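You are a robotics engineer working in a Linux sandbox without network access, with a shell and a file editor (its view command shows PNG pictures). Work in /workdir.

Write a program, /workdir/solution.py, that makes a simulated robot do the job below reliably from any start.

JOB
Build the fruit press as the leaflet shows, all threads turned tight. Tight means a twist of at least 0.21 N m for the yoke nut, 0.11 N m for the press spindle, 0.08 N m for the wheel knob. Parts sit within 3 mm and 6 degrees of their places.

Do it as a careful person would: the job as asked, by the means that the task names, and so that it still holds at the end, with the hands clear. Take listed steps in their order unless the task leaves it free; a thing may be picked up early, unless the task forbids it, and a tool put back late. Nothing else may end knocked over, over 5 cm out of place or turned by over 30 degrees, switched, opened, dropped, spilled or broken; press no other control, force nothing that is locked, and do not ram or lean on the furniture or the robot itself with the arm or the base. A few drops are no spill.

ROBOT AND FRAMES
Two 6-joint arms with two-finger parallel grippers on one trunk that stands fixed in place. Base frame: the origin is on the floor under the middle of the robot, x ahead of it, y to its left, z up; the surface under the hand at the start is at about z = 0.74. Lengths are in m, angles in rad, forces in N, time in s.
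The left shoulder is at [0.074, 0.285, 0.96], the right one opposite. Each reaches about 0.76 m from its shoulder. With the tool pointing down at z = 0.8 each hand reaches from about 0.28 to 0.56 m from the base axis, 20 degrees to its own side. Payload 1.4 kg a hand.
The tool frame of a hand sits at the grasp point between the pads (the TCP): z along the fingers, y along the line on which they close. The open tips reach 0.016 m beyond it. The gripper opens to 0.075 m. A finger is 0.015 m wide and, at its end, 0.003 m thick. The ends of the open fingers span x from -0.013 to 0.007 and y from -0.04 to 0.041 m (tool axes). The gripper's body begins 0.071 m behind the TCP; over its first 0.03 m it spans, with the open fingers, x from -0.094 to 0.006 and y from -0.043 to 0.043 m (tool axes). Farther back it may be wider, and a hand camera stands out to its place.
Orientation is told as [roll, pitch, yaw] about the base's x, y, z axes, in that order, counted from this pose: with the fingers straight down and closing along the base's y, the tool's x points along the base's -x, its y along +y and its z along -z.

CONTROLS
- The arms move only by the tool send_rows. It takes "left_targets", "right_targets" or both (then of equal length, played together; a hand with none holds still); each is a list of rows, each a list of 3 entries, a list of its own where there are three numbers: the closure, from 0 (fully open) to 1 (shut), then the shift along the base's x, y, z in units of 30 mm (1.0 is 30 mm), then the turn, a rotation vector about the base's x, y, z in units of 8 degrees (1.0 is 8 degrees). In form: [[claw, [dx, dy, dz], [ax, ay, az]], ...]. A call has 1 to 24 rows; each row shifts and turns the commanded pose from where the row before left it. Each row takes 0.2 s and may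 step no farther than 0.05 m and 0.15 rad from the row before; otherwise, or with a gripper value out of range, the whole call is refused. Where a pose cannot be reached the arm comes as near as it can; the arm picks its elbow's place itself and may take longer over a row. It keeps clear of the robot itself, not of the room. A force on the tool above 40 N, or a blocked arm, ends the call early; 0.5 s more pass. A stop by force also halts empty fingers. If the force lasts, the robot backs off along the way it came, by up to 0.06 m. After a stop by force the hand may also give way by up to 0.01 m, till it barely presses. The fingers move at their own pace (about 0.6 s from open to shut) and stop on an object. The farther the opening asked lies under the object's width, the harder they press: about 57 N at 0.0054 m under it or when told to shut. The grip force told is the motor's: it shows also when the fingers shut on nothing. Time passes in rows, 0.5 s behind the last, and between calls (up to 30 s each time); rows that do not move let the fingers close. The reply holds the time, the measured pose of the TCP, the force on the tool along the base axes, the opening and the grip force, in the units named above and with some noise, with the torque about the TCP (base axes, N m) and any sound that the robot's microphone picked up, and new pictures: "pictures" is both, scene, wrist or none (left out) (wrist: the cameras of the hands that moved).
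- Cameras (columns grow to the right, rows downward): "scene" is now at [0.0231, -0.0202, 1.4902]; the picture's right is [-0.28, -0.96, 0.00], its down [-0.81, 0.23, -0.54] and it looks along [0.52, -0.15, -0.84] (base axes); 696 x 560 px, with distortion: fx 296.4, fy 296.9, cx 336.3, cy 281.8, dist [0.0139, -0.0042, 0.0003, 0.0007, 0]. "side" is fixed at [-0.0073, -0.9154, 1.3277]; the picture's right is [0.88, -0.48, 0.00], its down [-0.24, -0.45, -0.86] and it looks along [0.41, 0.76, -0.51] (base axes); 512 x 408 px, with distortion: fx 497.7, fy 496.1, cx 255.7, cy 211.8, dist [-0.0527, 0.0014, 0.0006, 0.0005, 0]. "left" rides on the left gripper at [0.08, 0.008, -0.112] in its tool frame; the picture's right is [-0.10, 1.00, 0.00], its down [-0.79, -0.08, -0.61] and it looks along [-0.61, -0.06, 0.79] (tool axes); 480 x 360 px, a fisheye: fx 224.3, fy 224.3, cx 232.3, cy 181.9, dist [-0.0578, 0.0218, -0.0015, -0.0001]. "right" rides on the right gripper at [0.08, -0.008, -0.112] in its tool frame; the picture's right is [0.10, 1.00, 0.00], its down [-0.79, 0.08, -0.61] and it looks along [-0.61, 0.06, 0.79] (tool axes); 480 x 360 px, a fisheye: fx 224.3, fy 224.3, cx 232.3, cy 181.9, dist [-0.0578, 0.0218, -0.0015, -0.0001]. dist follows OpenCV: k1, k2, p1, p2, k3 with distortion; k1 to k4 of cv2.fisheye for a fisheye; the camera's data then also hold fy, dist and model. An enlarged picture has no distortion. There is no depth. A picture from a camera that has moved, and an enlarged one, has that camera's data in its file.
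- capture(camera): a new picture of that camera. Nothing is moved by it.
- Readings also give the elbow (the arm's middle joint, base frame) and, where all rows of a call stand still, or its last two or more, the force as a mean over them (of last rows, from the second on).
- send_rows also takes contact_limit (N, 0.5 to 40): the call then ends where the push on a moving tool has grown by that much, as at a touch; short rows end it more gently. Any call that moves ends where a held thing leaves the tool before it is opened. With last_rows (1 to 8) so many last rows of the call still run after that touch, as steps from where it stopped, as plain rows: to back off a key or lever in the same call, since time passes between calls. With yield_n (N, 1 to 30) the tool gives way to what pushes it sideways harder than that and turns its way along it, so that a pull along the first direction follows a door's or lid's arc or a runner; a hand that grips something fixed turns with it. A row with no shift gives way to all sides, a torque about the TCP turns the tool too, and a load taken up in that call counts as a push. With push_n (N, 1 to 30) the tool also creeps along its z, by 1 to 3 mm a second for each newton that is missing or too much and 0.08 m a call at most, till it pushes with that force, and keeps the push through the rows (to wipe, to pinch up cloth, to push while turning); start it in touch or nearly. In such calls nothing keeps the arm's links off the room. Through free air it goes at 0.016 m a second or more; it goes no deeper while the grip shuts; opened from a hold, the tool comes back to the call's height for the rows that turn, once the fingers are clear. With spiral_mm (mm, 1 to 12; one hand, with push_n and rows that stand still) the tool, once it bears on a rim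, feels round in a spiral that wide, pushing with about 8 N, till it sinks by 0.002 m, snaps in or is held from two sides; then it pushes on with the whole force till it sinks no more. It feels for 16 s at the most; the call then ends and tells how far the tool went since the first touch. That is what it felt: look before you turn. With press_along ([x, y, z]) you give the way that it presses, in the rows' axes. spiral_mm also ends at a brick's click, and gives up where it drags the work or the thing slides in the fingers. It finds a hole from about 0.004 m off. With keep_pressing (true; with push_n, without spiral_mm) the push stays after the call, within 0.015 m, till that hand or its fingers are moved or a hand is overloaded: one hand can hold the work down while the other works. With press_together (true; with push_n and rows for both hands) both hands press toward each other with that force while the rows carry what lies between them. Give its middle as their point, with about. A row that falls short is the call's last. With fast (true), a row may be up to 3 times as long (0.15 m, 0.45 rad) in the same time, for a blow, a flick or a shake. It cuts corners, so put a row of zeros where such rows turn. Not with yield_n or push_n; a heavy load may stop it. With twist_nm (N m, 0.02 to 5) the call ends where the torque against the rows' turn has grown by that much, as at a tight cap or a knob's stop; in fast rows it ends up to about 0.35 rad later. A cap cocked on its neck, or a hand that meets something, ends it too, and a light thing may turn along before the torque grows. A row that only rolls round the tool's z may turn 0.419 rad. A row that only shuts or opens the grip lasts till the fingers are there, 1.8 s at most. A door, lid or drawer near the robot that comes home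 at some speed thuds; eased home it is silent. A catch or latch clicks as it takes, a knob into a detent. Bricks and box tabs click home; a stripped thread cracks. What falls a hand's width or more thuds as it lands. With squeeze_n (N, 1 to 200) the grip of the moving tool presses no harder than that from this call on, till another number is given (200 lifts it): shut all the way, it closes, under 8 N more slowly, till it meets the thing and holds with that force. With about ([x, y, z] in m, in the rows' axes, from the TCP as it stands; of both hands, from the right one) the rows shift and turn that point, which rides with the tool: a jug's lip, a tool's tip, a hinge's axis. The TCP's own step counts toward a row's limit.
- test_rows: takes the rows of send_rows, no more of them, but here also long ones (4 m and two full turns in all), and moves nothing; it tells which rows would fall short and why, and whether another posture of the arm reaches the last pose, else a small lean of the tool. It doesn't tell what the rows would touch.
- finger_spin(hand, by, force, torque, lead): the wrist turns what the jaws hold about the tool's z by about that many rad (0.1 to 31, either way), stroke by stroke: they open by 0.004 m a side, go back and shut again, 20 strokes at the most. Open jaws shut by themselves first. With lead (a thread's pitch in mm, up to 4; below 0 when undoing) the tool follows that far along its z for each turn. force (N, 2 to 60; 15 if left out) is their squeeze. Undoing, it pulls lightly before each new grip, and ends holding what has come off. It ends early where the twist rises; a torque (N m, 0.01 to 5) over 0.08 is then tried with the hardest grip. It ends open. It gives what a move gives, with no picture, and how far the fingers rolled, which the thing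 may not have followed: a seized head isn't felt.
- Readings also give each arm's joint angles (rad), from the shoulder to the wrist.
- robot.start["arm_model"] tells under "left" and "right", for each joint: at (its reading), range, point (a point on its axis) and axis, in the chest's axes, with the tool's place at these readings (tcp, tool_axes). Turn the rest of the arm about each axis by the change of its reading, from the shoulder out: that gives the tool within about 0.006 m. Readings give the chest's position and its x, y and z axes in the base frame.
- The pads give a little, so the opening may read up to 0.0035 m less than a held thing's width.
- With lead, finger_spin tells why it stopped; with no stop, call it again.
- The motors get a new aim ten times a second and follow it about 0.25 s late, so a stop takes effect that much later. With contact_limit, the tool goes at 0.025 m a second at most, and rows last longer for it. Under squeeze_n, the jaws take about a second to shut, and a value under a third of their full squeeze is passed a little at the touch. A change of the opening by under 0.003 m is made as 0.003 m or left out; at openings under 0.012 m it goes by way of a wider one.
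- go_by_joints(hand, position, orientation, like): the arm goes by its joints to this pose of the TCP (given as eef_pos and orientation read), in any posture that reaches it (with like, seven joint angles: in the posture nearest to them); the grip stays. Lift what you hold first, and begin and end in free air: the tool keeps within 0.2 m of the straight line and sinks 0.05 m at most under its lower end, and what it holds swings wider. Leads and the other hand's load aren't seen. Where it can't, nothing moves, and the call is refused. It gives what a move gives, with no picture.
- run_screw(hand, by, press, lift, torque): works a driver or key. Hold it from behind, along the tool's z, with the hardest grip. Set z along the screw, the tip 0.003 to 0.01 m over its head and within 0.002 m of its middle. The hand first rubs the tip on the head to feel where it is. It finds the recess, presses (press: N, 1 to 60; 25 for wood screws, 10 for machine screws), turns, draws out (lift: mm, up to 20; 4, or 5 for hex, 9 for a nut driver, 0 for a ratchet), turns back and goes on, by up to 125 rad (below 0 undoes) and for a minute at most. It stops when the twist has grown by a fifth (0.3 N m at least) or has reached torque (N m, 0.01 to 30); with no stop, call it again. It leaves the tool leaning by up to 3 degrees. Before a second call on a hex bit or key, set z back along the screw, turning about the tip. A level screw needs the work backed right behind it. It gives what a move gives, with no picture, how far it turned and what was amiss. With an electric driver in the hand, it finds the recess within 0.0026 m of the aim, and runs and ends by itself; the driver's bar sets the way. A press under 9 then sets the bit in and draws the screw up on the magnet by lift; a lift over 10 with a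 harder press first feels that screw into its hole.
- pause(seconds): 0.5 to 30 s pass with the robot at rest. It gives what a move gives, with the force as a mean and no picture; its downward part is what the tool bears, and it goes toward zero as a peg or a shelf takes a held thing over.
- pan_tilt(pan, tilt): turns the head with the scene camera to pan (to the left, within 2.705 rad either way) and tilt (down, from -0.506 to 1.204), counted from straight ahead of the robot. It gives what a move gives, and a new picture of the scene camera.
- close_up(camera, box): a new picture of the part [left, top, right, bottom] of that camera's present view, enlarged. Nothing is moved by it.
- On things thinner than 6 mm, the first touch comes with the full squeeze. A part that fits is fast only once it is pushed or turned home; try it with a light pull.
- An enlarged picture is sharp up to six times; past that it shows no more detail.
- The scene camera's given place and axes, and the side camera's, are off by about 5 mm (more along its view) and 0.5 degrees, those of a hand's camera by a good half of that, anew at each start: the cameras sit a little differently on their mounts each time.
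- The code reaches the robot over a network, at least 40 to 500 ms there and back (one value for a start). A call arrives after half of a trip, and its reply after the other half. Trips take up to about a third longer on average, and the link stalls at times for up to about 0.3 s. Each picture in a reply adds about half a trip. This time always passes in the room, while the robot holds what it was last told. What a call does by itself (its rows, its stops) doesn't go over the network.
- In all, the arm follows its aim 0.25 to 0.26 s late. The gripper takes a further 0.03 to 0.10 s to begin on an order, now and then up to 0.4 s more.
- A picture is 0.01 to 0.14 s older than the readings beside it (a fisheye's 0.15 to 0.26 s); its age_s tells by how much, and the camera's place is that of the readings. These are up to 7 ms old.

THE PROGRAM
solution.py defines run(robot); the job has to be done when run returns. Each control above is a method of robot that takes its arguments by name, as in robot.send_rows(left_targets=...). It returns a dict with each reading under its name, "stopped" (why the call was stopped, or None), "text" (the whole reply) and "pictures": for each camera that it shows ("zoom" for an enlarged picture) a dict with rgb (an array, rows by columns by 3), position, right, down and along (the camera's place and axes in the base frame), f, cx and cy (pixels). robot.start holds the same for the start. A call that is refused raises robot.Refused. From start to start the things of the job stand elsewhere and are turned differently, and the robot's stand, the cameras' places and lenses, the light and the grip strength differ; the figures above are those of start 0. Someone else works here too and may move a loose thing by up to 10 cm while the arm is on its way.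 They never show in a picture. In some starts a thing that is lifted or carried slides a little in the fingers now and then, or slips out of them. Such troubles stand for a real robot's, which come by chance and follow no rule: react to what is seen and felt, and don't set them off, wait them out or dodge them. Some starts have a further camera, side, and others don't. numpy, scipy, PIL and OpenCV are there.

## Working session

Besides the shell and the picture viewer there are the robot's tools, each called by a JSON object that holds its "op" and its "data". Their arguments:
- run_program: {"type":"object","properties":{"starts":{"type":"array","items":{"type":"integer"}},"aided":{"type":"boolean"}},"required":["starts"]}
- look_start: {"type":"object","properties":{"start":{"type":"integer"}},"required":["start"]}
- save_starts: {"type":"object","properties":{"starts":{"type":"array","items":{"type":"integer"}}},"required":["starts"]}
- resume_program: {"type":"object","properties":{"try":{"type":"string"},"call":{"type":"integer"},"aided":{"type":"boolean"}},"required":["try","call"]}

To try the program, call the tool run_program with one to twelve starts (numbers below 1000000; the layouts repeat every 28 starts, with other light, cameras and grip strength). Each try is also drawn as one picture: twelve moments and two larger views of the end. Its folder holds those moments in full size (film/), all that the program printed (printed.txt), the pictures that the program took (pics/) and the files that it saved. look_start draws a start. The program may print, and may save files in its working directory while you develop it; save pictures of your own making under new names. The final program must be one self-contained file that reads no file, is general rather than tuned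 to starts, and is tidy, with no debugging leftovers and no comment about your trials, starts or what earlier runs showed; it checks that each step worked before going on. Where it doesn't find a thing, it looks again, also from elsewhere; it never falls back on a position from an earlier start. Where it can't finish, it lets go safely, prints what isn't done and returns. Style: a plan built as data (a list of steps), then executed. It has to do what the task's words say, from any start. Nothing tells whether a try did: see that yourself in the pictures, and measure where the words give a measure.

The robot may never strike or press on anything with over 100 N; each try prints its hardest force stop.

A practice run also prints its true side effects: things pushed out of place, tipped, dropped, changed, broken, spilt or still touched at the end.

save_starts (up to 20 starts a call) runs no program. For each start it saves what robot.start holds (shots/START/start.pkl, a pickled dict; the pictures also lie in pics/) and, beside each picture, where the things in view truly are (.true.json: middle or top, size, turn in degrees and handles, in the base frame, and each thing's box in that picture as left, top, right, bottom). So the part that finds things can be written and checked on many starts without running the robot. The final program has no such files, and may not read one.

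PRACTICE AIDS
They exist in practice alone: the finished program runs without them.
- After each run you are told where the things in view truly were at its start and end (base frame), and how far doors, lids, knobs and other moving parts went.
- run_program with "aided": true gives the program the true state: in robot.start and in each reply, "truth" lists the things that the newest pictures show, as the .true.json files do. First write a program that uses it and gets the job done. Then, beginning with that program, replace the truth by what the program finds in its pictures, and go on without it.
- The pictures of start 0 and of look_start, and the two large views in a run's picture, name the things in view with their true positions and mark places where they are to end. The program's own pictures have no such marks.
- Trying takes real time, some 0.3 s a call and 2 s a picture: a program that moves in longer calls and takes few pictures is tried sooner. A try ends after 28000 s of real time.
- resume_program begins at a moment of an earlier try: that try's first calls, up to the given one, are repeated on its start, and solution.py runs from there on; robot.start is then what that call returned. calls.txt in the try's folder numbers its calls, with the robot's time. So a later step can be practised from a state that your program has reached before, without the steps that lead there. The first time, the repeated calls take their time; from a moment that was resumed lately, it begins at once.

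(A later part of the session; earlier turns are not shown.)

View /workdir/v/a.jpg

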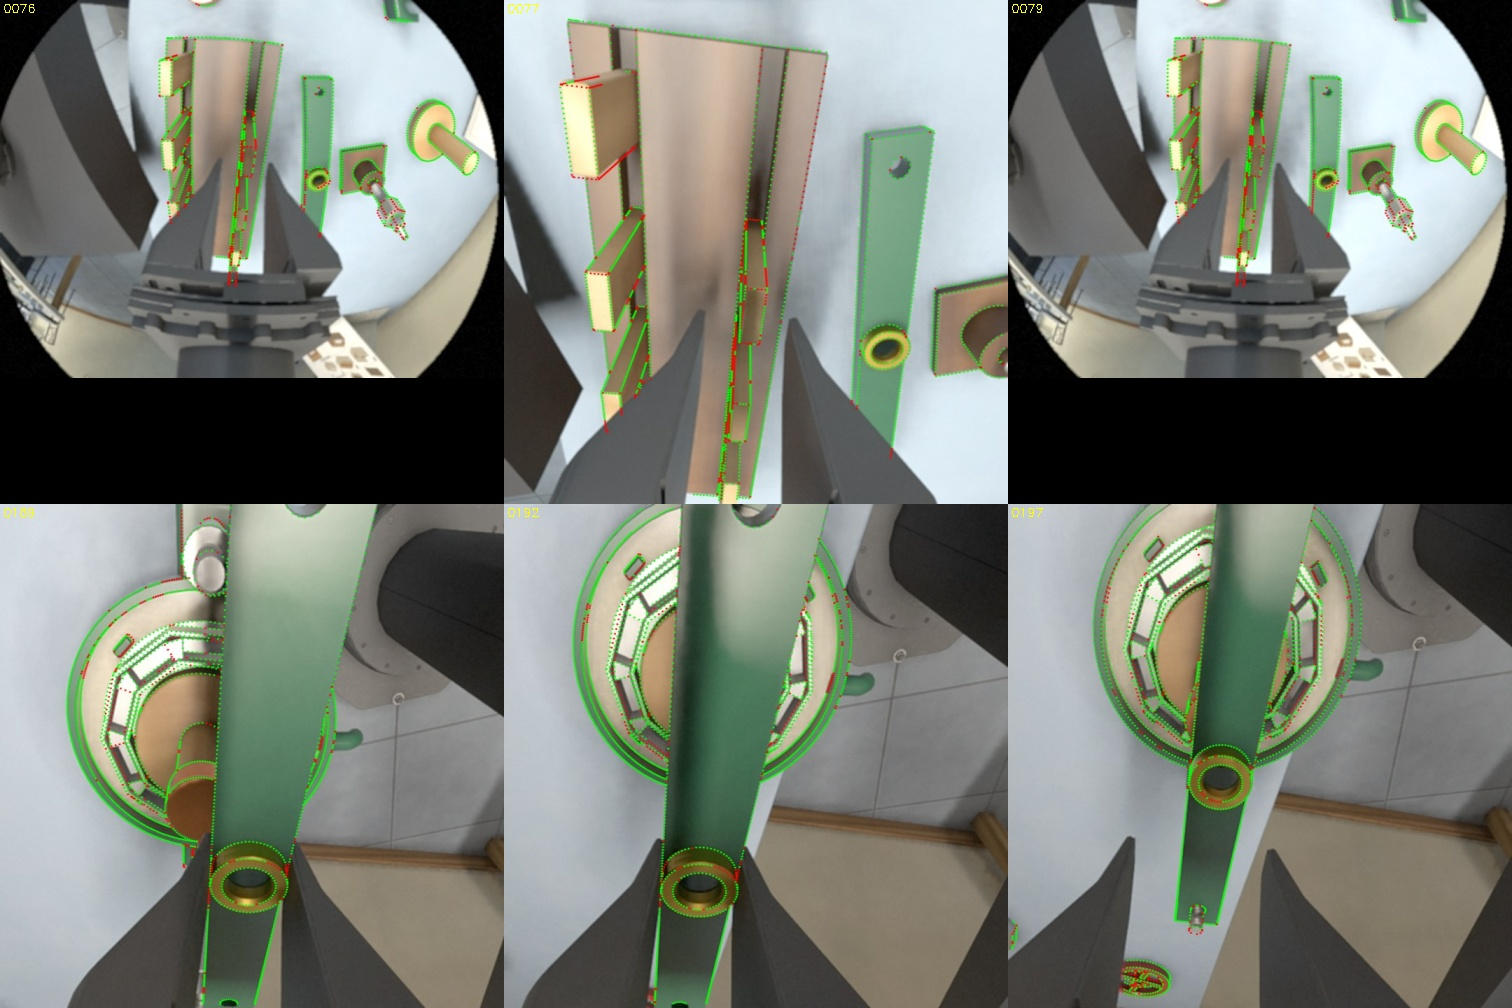

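```bash
cd /workdir; wc -l src/*.py dev/*.py; cat solution.py; cat src/a_geometry.py src/b_solids.py src/c_parts.py
```

```text
   173 src/a_geometry.py
   187 src/b_solids.py
   114 src/c_parts.py
   286 src/d_vision.py
   106 src/e_survey.py
   256 src/f_world.py
    62 src/g_head.py
   255 src/h_arm.py
   298 src/i_planner.py
   307 src/j_job.py
    38 src/k_plan.py
    54 dev/ba.py
    22 dev/c1.py
    14 dev/c2.py
    46 dev/cam.py
    14 dev/crop.py
     6 dev/d1.py
    26 dev/d2.py
    11 dev/d3.py
     7 dev/d4.py
    31 dev/dims.py
    18 dev/e1.py
    36 dev/e2.py
     8 dev/e3.py
    11 dev/e4.py
     6 dev/ed.py
    17 dev/f1.py
    12 dev/f2.py
    20 dev/f3.py
    18 dev/g1.py
    47 dev/g2.py
    12 dev/h1.py
    81 dev/kin.py
    21 dev/lib.py
     4 dev/lt.py
     1 dev/mont_path.py
    44 dev/p1.py
    16 dev/q1.py
    32 dev/q2.py
    10 dev/q3.py
    10 dev/q4.py
    17 dev/q5.py
    13 dev/s1.py
    24 dev/s2.py
    67 dev/shapes_p.py
    18 dev/sm.py
    22 dev/t1.py
    14 dev/t2.py
    24 dev/t3.py
    22 dev/truthw.py
     9 dev/w1.py
    91 dev/wrap.py
  3058 total
import sys
sys.path.insert(0,'/workdir/dev')
from wrap import *
def run(robot):
    try:
        job,extra=begin(robot)
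        job.persist(job.bring_base_near,12)
        plan=make_plan(job.world)
        for step in plan[:12] if START() in (2,0) else plan[:1]+plan[12:]:
            log('STEP',step.text); job.do(step)
    except Exception: crash()
"""Builds the fruit press of the leaflet with a two-armed robot.

Every part has a solid model whose edges are fitted to the pictures. The head camera finds the parts; the hand
cameras measure where a hand truly is, how a part lies in it and where it has to go. The job is a list of steps
(see make_plan); each step is checked before the next one begins.

Hand frame: origin at the grasp point, x away from the hand's camera, y along the closing line, z up the fingers.
"""
import itertools
from dataclasses import dataclass, field

import cv2
import numpy as np
from scipy.spatial import ConvexHull
from scipy.spatial.transform import Rotation

MM = 0.001
DEG = np.pi / 180
UP = np.array([0.0, 0.0, 1.0])
TABLE_Z = 0.74
HANDS = ('left', 'right')

inv = np.linalg.inv
norm = np.linalg.norm


class Failed(Exception):
    """Something that the job needs did not work."""


# ---------------------------------------------------------------- poses

def rx(a):
    c, s = np.cos(a), np.sin(a)
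    return np.array([[1, 0, 0], [0, c, -s], [0, s, c]])


def ry(a):
    c, s = np.cos(a), np.sin(a)
    return np.array([[c, 0, s], [0, 1, 0], [-s, 0, c]])


def rz(a):
    c, s = np.cos(a), np.sin(a)
    return np.array([[c, -s, 0], [s, c, 0], [0, 0, 1]])


def rexp(vector):
    return cv2.Rodrigues(np.array(vector, float))[0]


def rlog(R):
    return Rotation.from_matrix(R).as_rotvec()


def pose(p=(0, 0, 0), R=None):
    T = np.eye(4)
    T[:3, 3] = p
    if R is not None:
        T[:3, :3] = R
    return T


def flat(x, y, yaw=0.0, z=TABLE_Z):
    return pose((x, y, z), rz(yaw))


def shifted(T, by):
    return pose(T[:3, 3] + by, T[:3, :3])


def raised(T, by):
    return shifted(T, UP * by)


def apply(T, points):
    return np.asarray(points, float) @ T[:3, :3].T + T[:3, 3]


def offset(twist):
    return pose(twist[:3], rexp(twist[3:]))


def twist_of(T):
    return np.r_[T[:3, 3], rlog(T[:3, :3])]


def adjoint(T):
    """Turns a small twist in the frame T into one in the frame that T is given in."""
    R = T[:3, :3]
    return np.block([[R, np.cross(T[:3, 3], R.T).T], [np.zeros((3, 3)), R]])


def blend(A, B, share):
    turn = rlog(B[:3, :3] @ A[:3, :3].T)
    return pose(A[:3, 3] + share * (B[:3, 3] - A[:3, 3]), rexp(share * turn) @ A[:3, :3])


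def yaw_of(T):
    return np.arctan2(T[1, 0] - T[0, 1], T[0, 0] + T[1, 1])


def tilt_of(T):
    return np.arccos(np.clip(T[2, 2], -1, 1))


def wrap(angle, period=2 * np.pi):
    return (angle + period / 2) % period - period / 2


def heading(angle):
    return np.array([np.cos(angle), np.sin(angle), 0.0])


def bearing(vector):
    return np.arctan2(vector[1], vector[0])


# ---------------------------------------------------------------- arm kinematics
# Joints, alike for both arms: azimuth, shoulder, elbow, wrist pitch, wrist side tilt, roll.

SHOULDER = {'left': np.array([0.06, 0.3, 0.96]), 'right': np.array([0.06, -0.3, 0.96])}
WRIST = np.array([0.044, 0.0, 0.1663])
UPPER_ARM, FOREARM, FOREARM_BEND, WRIST_LINK = 0.264, np.hypot(0.245, 0.06), np.arctan2(0.245, 0.06), 0.074
STRAIGHT_ELBOW = np.pi / 2 - FOREARM_BEND
JOINT_LOW = np.array([-2.58, -1.5359, STRAIGHT_ELBOW + 0.15, -1.5359, -1.5359, -2.0595])
JOINT_HIGH = np.array([2.58, 2.0595, 3.0543, 1.5359, 1.5359, 2.0595])


def chain(hand, q):
    """The hand's pose, and a point on and the direction of each joint's axis."""
    turn, pitch = rz(q[0]), q[1] + q[2] + q[3] - np.pi
    shoulder = SHOULDER[hand] + turn @ [0.02, 0, 0]
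    elbow = shoulder + turn @ ry(q[1]) @ UP * UPPER_ARM
    knuckle = elbow + turn @ ry(q[1] + q[2] - STRAIGHT_ELBOW) @ UP * FOREARM
    link = turn @ ry(pitch)
    wrist = knuckle - link[:, 2] * WRIST_LINK
    R = link @ rx(q[4]) @ rz(q[5])
    points = np.array([SHOULDER[hand], shoulder, elbow, knuckle, wrist, wrist])
    axes = np.array([UP, turn[:, 1], turn[:, 1], turn[:, 1], link[:, 0], R[:, 2]])
    return pose(wrist - R @ WRIST, R), points, axes


def forward(hand, q):
    return chain(hand, q)[0]


def jacobian(hand, q):
    """How the grasp point moves and the hand turns with each joint, in the base's axes."""
    T, points, axes = chain(hand, q)
    return np.vstack([np.cross(axes, T[:3, 3] - points).T, axes.T])


def inverse(hand, T):
    """Joint angles for one or many poses of the hand; beyond the arm's length the elbow comes out bent backwards."""
    wrist = T[..., :3, 3] + T[..., :3, :3] @ WRIST - SHOULDER[hand]
    azimuth = np.arctan2(wrist[..., 1], wrist[..., 0])
    c, s = np.cos(azimuth)[..., None], np.sin(azimuth)[..., None]
    outward, across = c * T[..., 0, :3] + s * T[..., 1, :3], c * T[..., 1, :3] - s * T[..., 0, :3]
    pitch = np.arctan2(outward[..., 2], T[..., 2, 2])
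    x = np.hypot(wrist[..., 0], wrist[..., 1]) - 0.02 + WRIST_LINK * np.sin(pitch)
    z = wrist[..., 2] + WRIST_LINK * np.cos(pitch)
    cosine = (x * x + z * z - UPPER_ARM ** 2 - FOREARM ** 2) / (2 * UPPER_ARM * FOREARM)
    bend = np.arccos(np.clip(cosine, -1, 1)) - np.sqrt(np.maximum(2 * cosine - 2, 0))
    shoulder = np.arctan2(x, z) - np.arctan2(FOREARM * np.sin(bend), UPPER_ARM + FOREARM * np.cos(bend))
    elbow = bend + STRAIGHT_ELBOW
    return np.stack([azimuth, shoulder, elbow, pitch + np.pi - shoulder - elbow,
                     -np.arcsin(np.clip(across[..., 2], -1, 1)), np.arctan2(across[..., 0], across[..., 1])], -1)


def joint_room(q):
    """How far the nearest joint is from its end (rad); below zero out of reach."""
    return np.minimum(q - JOINT_LOW, JOINT_HIGH - q).min(-1)

# ---------------------------------------------------------------- solid models (given in mm, kept in m)

EDGE_STEP = 1.2 * MM


def polygon(corners, apothem, phase=0.0):
    """A regular polygon; one of its sides faces the direction phase."""
    angles = phase + (np.arange(corners) + 0.5) * 2 * np.pi / corners
    return np.c_[np.cos(angles), np.sin(angles)] * apothem / np.cos(np.pi / corners)


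def rectangle(length, width):
    return np.array([[1, 1], [-1, 1], [-1, -1], [1, -1]]) * [length / 2, width / 2]


def at(x=0.0, y=0.0, z=0.0, R=None):
    return pose(np.array([x, y, z]) * MM, R)


def line_points(a, b):
    count = max(1, int(norm(b - a) / EDGE_STEP))
    points = a + np.outer((np.arange(count) + 0.5) / count, b - a)
    return np.c_[points, np.tile((b - a) / norm(b - a), (count, 1))]


def outline_points(outline, z):
    if np.isscalar(outline):
        count = max(12, int(2 * np.pi * outline / EDGE_STEP))
        angles = np.arange(count) * 2 * np.pi / count
        c, s = np.cos(angles), np.sin(angles)
        return np.c_[outline * c, outline * s, np.full(count, z), -s, c, np.zeros(count)]
    corners = np.c_[outline, np.full(len(outline), z)]
    return np.vstack([line_points(a, b) for a, b in zip(corners, np.roll(corners, -1, 0))])


def side_planes(outline, inscribed):
    if np.isscalar(outline):
        corners = 12 if outline < 10 * MM else 32
        outline = polygon(corners, outline * (np.cos(np.pi / corners) if inscribed else 1))
    along = np.roll(outline, -1, 0) - outline
    normals = np.c_[along[:, 1], -along[:, 0]] / norm(along, axis=1, keepdims=True)
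    return np.c_[normals, np.zeros(len(outline)), -(normals * outline).sum(1)]


@dataclass
class Solid:
    """A convex body less an optional convex hole, both as planes (n, d) with n.p + d < 0 inside."""
    planes: np.ndarray
    hole: np.ndarray
    edges: np.ndarray        # rows of a point and a direction, on edges that show in pictures
    skin: np.ndarray         # points on its surface
    barrel: tuple = None     # ends and radius of a round side, whose outline depends on the view

    def __post_init__(self):
        self.centre = (self.skin.min(0) + self.skin.max(0)) / 2
        self.radius = norm(self.skin - self.centre, axis=1).max()

    def mark(self, radius, places):
        """Adds the edges of round holes that only need to be seen."""
        rim = outline_points(radius * MM, 0)
        self.edges = np.vstack([self.edges] + [np.c_[apply(place, rim[:, :3]), rim[:, 3:]] for place in places])

    def moved(self, T):
        edges = np.c_[apply(T, self.edges[:, :3]), self.edges[:, 3:] @ T[:3, :3].T]
        return Solid(self.planes @ inv(T), None if self.hole is None else self.hole @ inv(T), edges,
                     apply(T, self.skin), self.barrel and (*apply(T, self.barrel[:2]), self.barrel[2]))

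    def depth(self, points):
        """About how deep the points lie inside; below zero outside."""
        depth = -(points @ self.planes[:, :3].T + self.planes[:, 3]).max(1)
        return depth if self.hole is None else np.minimum(depth, (points @ self.hole[:, :3].T + self.hole[:, 3]).max(1))

    def heights(self, T, x, y):
        """With the solid at T: the height of its top over the points (x, y), or -inf where it is not."""
        def sides(planes):
            planes = planes @ inv(T)
            return x[..., None] * planes[:, 0] + y[..., None] * planes[:, 1] + planes[:, 3], planes[:, 2]
        level, slope = sides(self.planes)
        z = -level / np.where(np.abs(slope) < 1e-6, 1e-6, slope)
        top = np.where(slope > -1e-6, z, np.inf).min(-1)
        there = top > np.where(slope <= -1e-6, z, -np.inf).max(-1)
        if self.hole is not None and abs(T[2, 2]) > 0.99:
            level, slope = sides(self.hole)
            there &= (level + np.where(there, top, 0)[..., None] * slope).max(-1) > 0
        return np.where(there, top, -np.inf)

    def hides(self, points, eye):
        """Which of the points it hides from the eye."""
        def span(planes, margin):
            start = points @ planes[:, :3].T + planes[:, 3] + margin
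            rate = planes[:, :3] @ eye + planes[:, 3] + margin - start
            crossing = -start / np.where(np.abs(rate) < 1e-9, 1e-9, rate)
            return (np.where(rate <= -1e-9, crossing, 0).max(1).clip(0),
                    np.where(rate > -1e-9, crossing, 1).min(1).clip(max=1))
        enter, leave = span(self.planes, 0.15 * MM)
        inside = (leave - enter).clip(0)
        if self.hole is not None:
            hole_enter, hole_leave = span(self.hole, -0.15 * MM)
            inside -= (np.minimum(leave, hole_leave) - np.maximum(enter, hole_enter)).clip(0)
        return inside * norm(points - eye, axis=1) > 0.1 * MM


def prism(outline, z0, z1, hole=None, place=None, show='tbsTBS'):
    """An upright prism of a polygon or a circle (its radius).

    show names the edges to look for in pictures: top, bottom and side, in capitals those of the hole."""
    z0, z1 = z0 * MM, z1 * MM
    edges, skin, barrel = [np.zeros((0, 6))], [], None
    for shape, letters in ((outline, 'tbs'), (hole, 'TBS')):
        if shape is None:
            continue
        shape = shape * MM
        edges += [outline_points(shape, z) for z, letter in zip((z1, z0), letters) if letter in show]
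        skin += [outline_points(shape, z)[::3, :3] for z in np.linspace(z0, z1, 2 + int((z1 - z0) / 0.006))]
        if letters[2] in show and not np.isscalar(shape):
            edges += [line_points(np.r_[corner, z0], np.r_[corner, z1]) for corner in shape]
        elif letters[2] == 's' and 's' in show:
            barrel = (UP * z0, UP * z1, shape)
    planes = np.vstack([side_planes(outline * MM, True), [0, 0, 1, -z1], [0, 0, -1, z0]])
    solid = Solid(planes, None if hole is None else side_planes(hole * MM, False), np.vstack(edges), np.vstack(skin),
                  barrel)
    return solid if place is None else solid.moved(place)


def hull(corners):
    """The convex hull of the corners, with no edges to look for."""
    corners = np.array(corners, float) * MM
    planes = np.unique(ConvexHull(corners).equations.round(7), axis=0)
    skin = np.vstack([line_points(a, b)[::4, :3] for a, b in itertools.combinations(corners, 2)] + [corners])
    skin = skin[(skin @ planes[:, :3].T + planes[:, 3]).max(1) > -0.2 * MM]
    skin = skin[np.unique((skin / 0.004).round(), axis=0, return_index=True)[1]]
    return Solid(planes, None, np.zeros((0, 6)), np.vstack([skin, corners]))


def wire(corners):
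    """A line through the corners that shows in pictures and hides nothing."""
    edges = np.vstack([line_points(a * MM, b * MM) for a, b in zip(corners, corners[1:])])
    return Solid(np.array([[0.0, 0, 0, 1]]), None, edges, edges[:, :3])


class Shape:
    """A rigid union of solids. Its origin is the middle of its foot."""

    def __init__(self, solids):
        self.solids = solids
        self.edges = np.vstack([solid.edges for solid in solids])
        self.skin = np.vstack([solid.skin for solid in solids])
        self.centre = (self.skin.min(0) + self.skin.max(0)) / 2
        self.radius = norm(self.skin - self.centre, axis=1).max()
        self.height = self.skin[:, 2].max()

    def cloud(self, step):
        """Points all over its surface, about that far apart."""
        grid = np.stack(np.meshgrid(*map(np.arange, self.skin.min(0) + 1e-4, self.skin.max(0), [step] * 3)), -1)
        grid = grid.reshape(-1, 3)
        depth = np.max([solid.depth(grid) for solid in self.solids], 0)
        points = np.vstack([self.skin[::-1], grid[(depth > 0) & (depth < step)]])
        return points[np.unique((points / step * 1.3).round(), axis=0, return_index=True)[1]]

    def edges_from(self, eye):
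        rows = [self.edges]
        for low, high, radius in (solid.barrel for solid in self.solids if solid.barrel):
            axis = (high - low) / norm(high - low)
            toward = eye - low - axis * np.dot(eye - low, axis)
            cosine = radius / max(norm(toward), 1e-9)
            if cosine < 0.7:
                toward /= norm(toward)
                for side in (-1, 1):
                    out = radius * (cosine * toward + side * np.sqrt(1 - cosine ** 2) * np.cross(axis, toward))
                    rows.append(line_points(low + out, high + out))
        return np.vstack(rows)

    def hides(self, points, eye):
        rays = points - eye
        rays /= norm(rays, axis=1, keepdims=True)
        hidden = np.zeros(len(points), bool)

        def passing(thing, among):
            toward = thing.centre - eye
            return among[toward @ toward - (rays[among] @ toward) ** 2 < thing.radius ** 2]
        near = passing(self, np.arange(len(points)))
        for solid in self.solids if len(near) else ():
            some = passing(solid, near[~hidden[near]])
            if len(some):
                hidden[some] = solid.hides(points[some], eye)
        return hidden


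# ---------------------------------------------------------------- the parts (mm)

POST_X, POST_SHOULDER, STUD_TOP, DISH_FLOOR = 94.2, 145.0, 172.0, 21.5
SIEVE_FLOOR, SIEVE_TOP, STAVE_RING, STAVE_LENGTH = 3.0, 18.0, 50.0, 76.0
HOOP_SKIRT, BLOCK_TOP, CAP_SOCKET, CAP_HEIGHT, YOKE_TOP, BUSH_TOP = 12.0, 84.0, 10.0, 17.0, 16.0, 24.0
THREAD_FOOT, HEX_FOOT, HEX_TOP, SQUARE_TOP, SPINDLE_TOP, WHEEL_TOP = 33.5, 64.2, 82.5, 94.8, 108.0, 12.1
HUB_TOP, RACK_FLOOR, HOLDER_FLOOR = 13.0, 8.0, 7.5

# log(red / green) and log(blue / green), less the table's; how far they may stray; how pale they may get
COLOURS = {'table': (0, 0, 0.12, 0), 'cream': (0.14, -0.23, 0.07, 0.7), 'steel': (0.12, -0.13, 0.05, 0.8),
           'green': (-0.42, -0.25, 0.2, 0.5), 'wood': (0.41, -0.52, 0.11, 0.55), 'brown': (0.42, -0.33, 0.12, 0.6),
           'copper': (0.62, -0.55, 0.14, 0.4), 'brass': (0.32, -1.1, 0.17, 0.35), 'red': (1.4, -0.3, 0.3, 0.45),
           'black': (0.1, -0.1, 0.12, 0.7)}


def around(count, place, phase=0.0):
    """Copies of a place, evenly turned about z."""
    return [at(R=rz(phase + 2 * np.pi * k / count)) @ place for k in range(count)]


def base_shape():
    """Which of its two like sides bears the spout is left open."""
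    solids = [prism(79.8, 18.5, 33, 75.1, show='tT'), prism(75.1, 3, DISH_FLOOR, show='t')]
    solids += [prism(rectangle(4.4, 11), DISH_FLOOR, 25.6, place=place, show='tb')
               for place in around(4, at(64.4), np.pi / 4)]
    for side in around(2, at()):
        solids += [prism(5, 0, 22, place=side @ at(0, -80, 17, rx(np.pi / 2)), show=''),
                   prism(rectangle(31.4, 28.5), 0, 20.8, place=side @ at(93.7), show='tb'),
                   prism(7.4, 20.8, POST_SHOULDER, place=side @ at(POST_X)),
                   prism(3.8, POST_SHOULDER, STUD_TOP, place=side @ at(POST_X), show='ts')]
    return Shape(solids)


def sieve_shape():
    side = np.array([[45.6, 12.4], [54.4, 12.4]])
    wedge = np.vstack([side, (side * [1, -1] @ rz(np.pi / 5)[:2, :2].T)[::-1]])
    walls = ((57.4, 55.9, SIEVE_TOP, 'tbsT'), (55.9, 54.4, 16.4, 'T'), (45.6, 44.1, 16.4, 'tb'), (44.1, 42.6, SIEVE_TOP, 'tTBS'))
    return Shape([prism(60.4, 0, SIEVE_FLOOR, show='t')]
                 + [prism(polygon(10, outer), SIEVE_FLOOR, top, polygon(10, inner), show=show)
                    for outer, inner, top, show in walls]
                 + [prism(wedge, SIEVE_FLOOR, 17, place=place, show='t') for place in around(10, at())])


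def rack_shape():
    return Shape([prism(rectangle(95.7, 272.4), 0, RACK_FLOOR, show='b'),
                  prism(rectangle(46.5, 272.4), RACK_FLOOR, 23.7, show='ts')]
                 + [prism(rectangle(14.9, 272.4), RACK_FLOOR, 23.7, place=place, show='ts')
                    for place in around(2, at(40.4))])


def yoke_shape():
    bar = prism(rectangle(214.3, 26), 0, YOKE_TOP)
    bar.mark(4.4, around(2, at(POST_X, z=YOKE_TOP)))
    return Shape([bar, prism(12.6, YOKE_TOP, BUSH_TOP, 8.8, show='tbsT')])


def spindle_shape():
    return Shape([prism(5.8, 0, THREAD_FOOT, show='bs'), prism(6.9, THREAD_FOOT, HEX_FOOT, show='s'),
                  prism(polygon(6, 10.8), HEX_FOOT, HEX_TOP), prism(rectangle(9, 9), HEX_TOP, SQUARE_TOP),
                  prism(2.4, SQUARE_TOP, SPINDLE_TOP)])


def wheel_shape():
    return Shape([prism(45.8, 0, WHEEL_TOP, 36.1), prism(rectangle(20, 20), 0, HUB_TOP, rectangle(10.2, 10.2))]
                 + [prism(rectangle(26.5, 7.2), 2.9, 9.5, place=place, show='tb') for place in around(4, at(23.2))])


def pinch(x, y, z, axis_deg, width):
    """A place for the pads: a frame between them whose y is the closing line, and the width there."""
    return at(x, y, z, rz((axis_deg - 90) * DEG)), width * MM


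@dataclass(eq=False)
class Kind:
    """What is known of a part before it is seen."""
    name: str
    shape: Shape
    colours: tuple
    looks: int               # turns about z at which it looks the same; 0 where it is round
    folds: int               # turns about z at which it fits the hand and its place
    pinches: tuple = ()
    twins: int = 1           # further turns at which it looks much the same
    rests: tuple = ()        # how it may lie after a fall
    makeshifts: tuple = ()   # pinches that only do for bringing it to where it is taken anew
    topples: bool = False    # whether it stands badly on the bare table


BASE = Kind('base', base_shape(), ('cream', 'green', 'steel'), 2, 2,
            tuple(pinch(*77.5 * heading(angle * DEG)[:2], 31, angle, 4.7) for angle in range(30, 151, 10)), 2)
SIEVE = Kind('sieve', sieve_shape(), ('steel',), 10, 10, (pinch(STAVE_RING, 0, 11, 0, 14.8),))
STAVE = Kind('stave', Shape([prism(rectangle(7.8, 23.6), 0, STAVE_LENGTH)]), ('wood',), 2, 2,
             (pinch(0, 0, 70, 0, 8),), makeshifts=(pinch(0, 0, 68, 90, 23.6),), topples=True)
HOOP = Kind('hoop', Shape([prism(polygon(10, 58.4), HOOP_SKIRT, 14.9, polygon(10, 45.6), show='tTB'),
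                           prism(polygon(10, 58.4), 0, HOOP_SKIRT, polygon(10, 55), show='bs')]),
            ('steel',), 10, 10, (pinch(52.2, 0, 13, 0, 12.7),))
BLOCK = Kind('block', Shape([prism(40.1, 0, 13.5), prism(13.8, 13.5, BLOCK_TOP)]), ('wood',), 0, 24,
             (pinch(0, 0, 76, 0, 27.6),))
CAP = Kind('cap', Shape([prism(17.1, 0, CAP_HEIGHT)]), ('copper',), 0, 24, (pinch(0, 0, 12, 0, 34.2),))
YOKE = Kind('yoke', yoke_shape(), ('green', 'brass'), 2, 2, (pinch(0, 0, 11, 90, 26),),
            makeshifts=(pinch(0, 0, 23, 0, 25.2), pinch(28, 0, 12, 90, 26), pinch(45, 0, 12, 90, 26)))
NUT = Kind('nut', Shape([prism(14.9, 0, 13.6, 4.1, show='tbsT')]), ('brass',), 0, 24, (pinch(0, 0, 11, 0, 29.8),))
SPINDLE = Kind('spindle', spindle_shape(), ('steel',), 2, 6, (pinch(0, 0, 75, 0, 21.6),), 12, topples=True)
WHEEL = Kind('wheel', wheel_shape(), ('red',), 4, 4, (pinch(29, 29, 11, 45, 9.7),))
KNOB = Kind('knob', Shape([prism(13.1, 0, 14.2), prism(9, 13.2, 14.2, show='t')]), ('black',), 0, 24,
            (pinch(0, 0, 11, 0, 26.2),))
RACK = Kind('rack', rack_shape(), ('brown', 'wood'), 2, 2)
HOLDER = Kind('holder', Shape([prism(rectangle(59.2, 59.2), 0, HOLDER_FLOOR, show='tb'),
                               prism(15.7, HOLDER_FLOOR, 33.4, 6.4, show='tbsT')]), ('brown',), 4, 4)

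LEAST_MATCH = {BASE: 0.45, RACK: 0.5, SIEVE: 0.5, HOOP: 0.6, BLOCK: 0.7, YOKE: 0.7, HOLDER: 0.5, WHEEL: 0.55, CAP: 0.78,
               NUT: 0.62, KNOB: 0.72, STAVE: 0.7, SPINDLE: 0.6}      # share of edges that have to be in a picture
RACK_SLOTS = [at(row, 55 * k, RACK_FLOOR) for row in (-28.1, 28.1) for k in range(-2, 3)]
```

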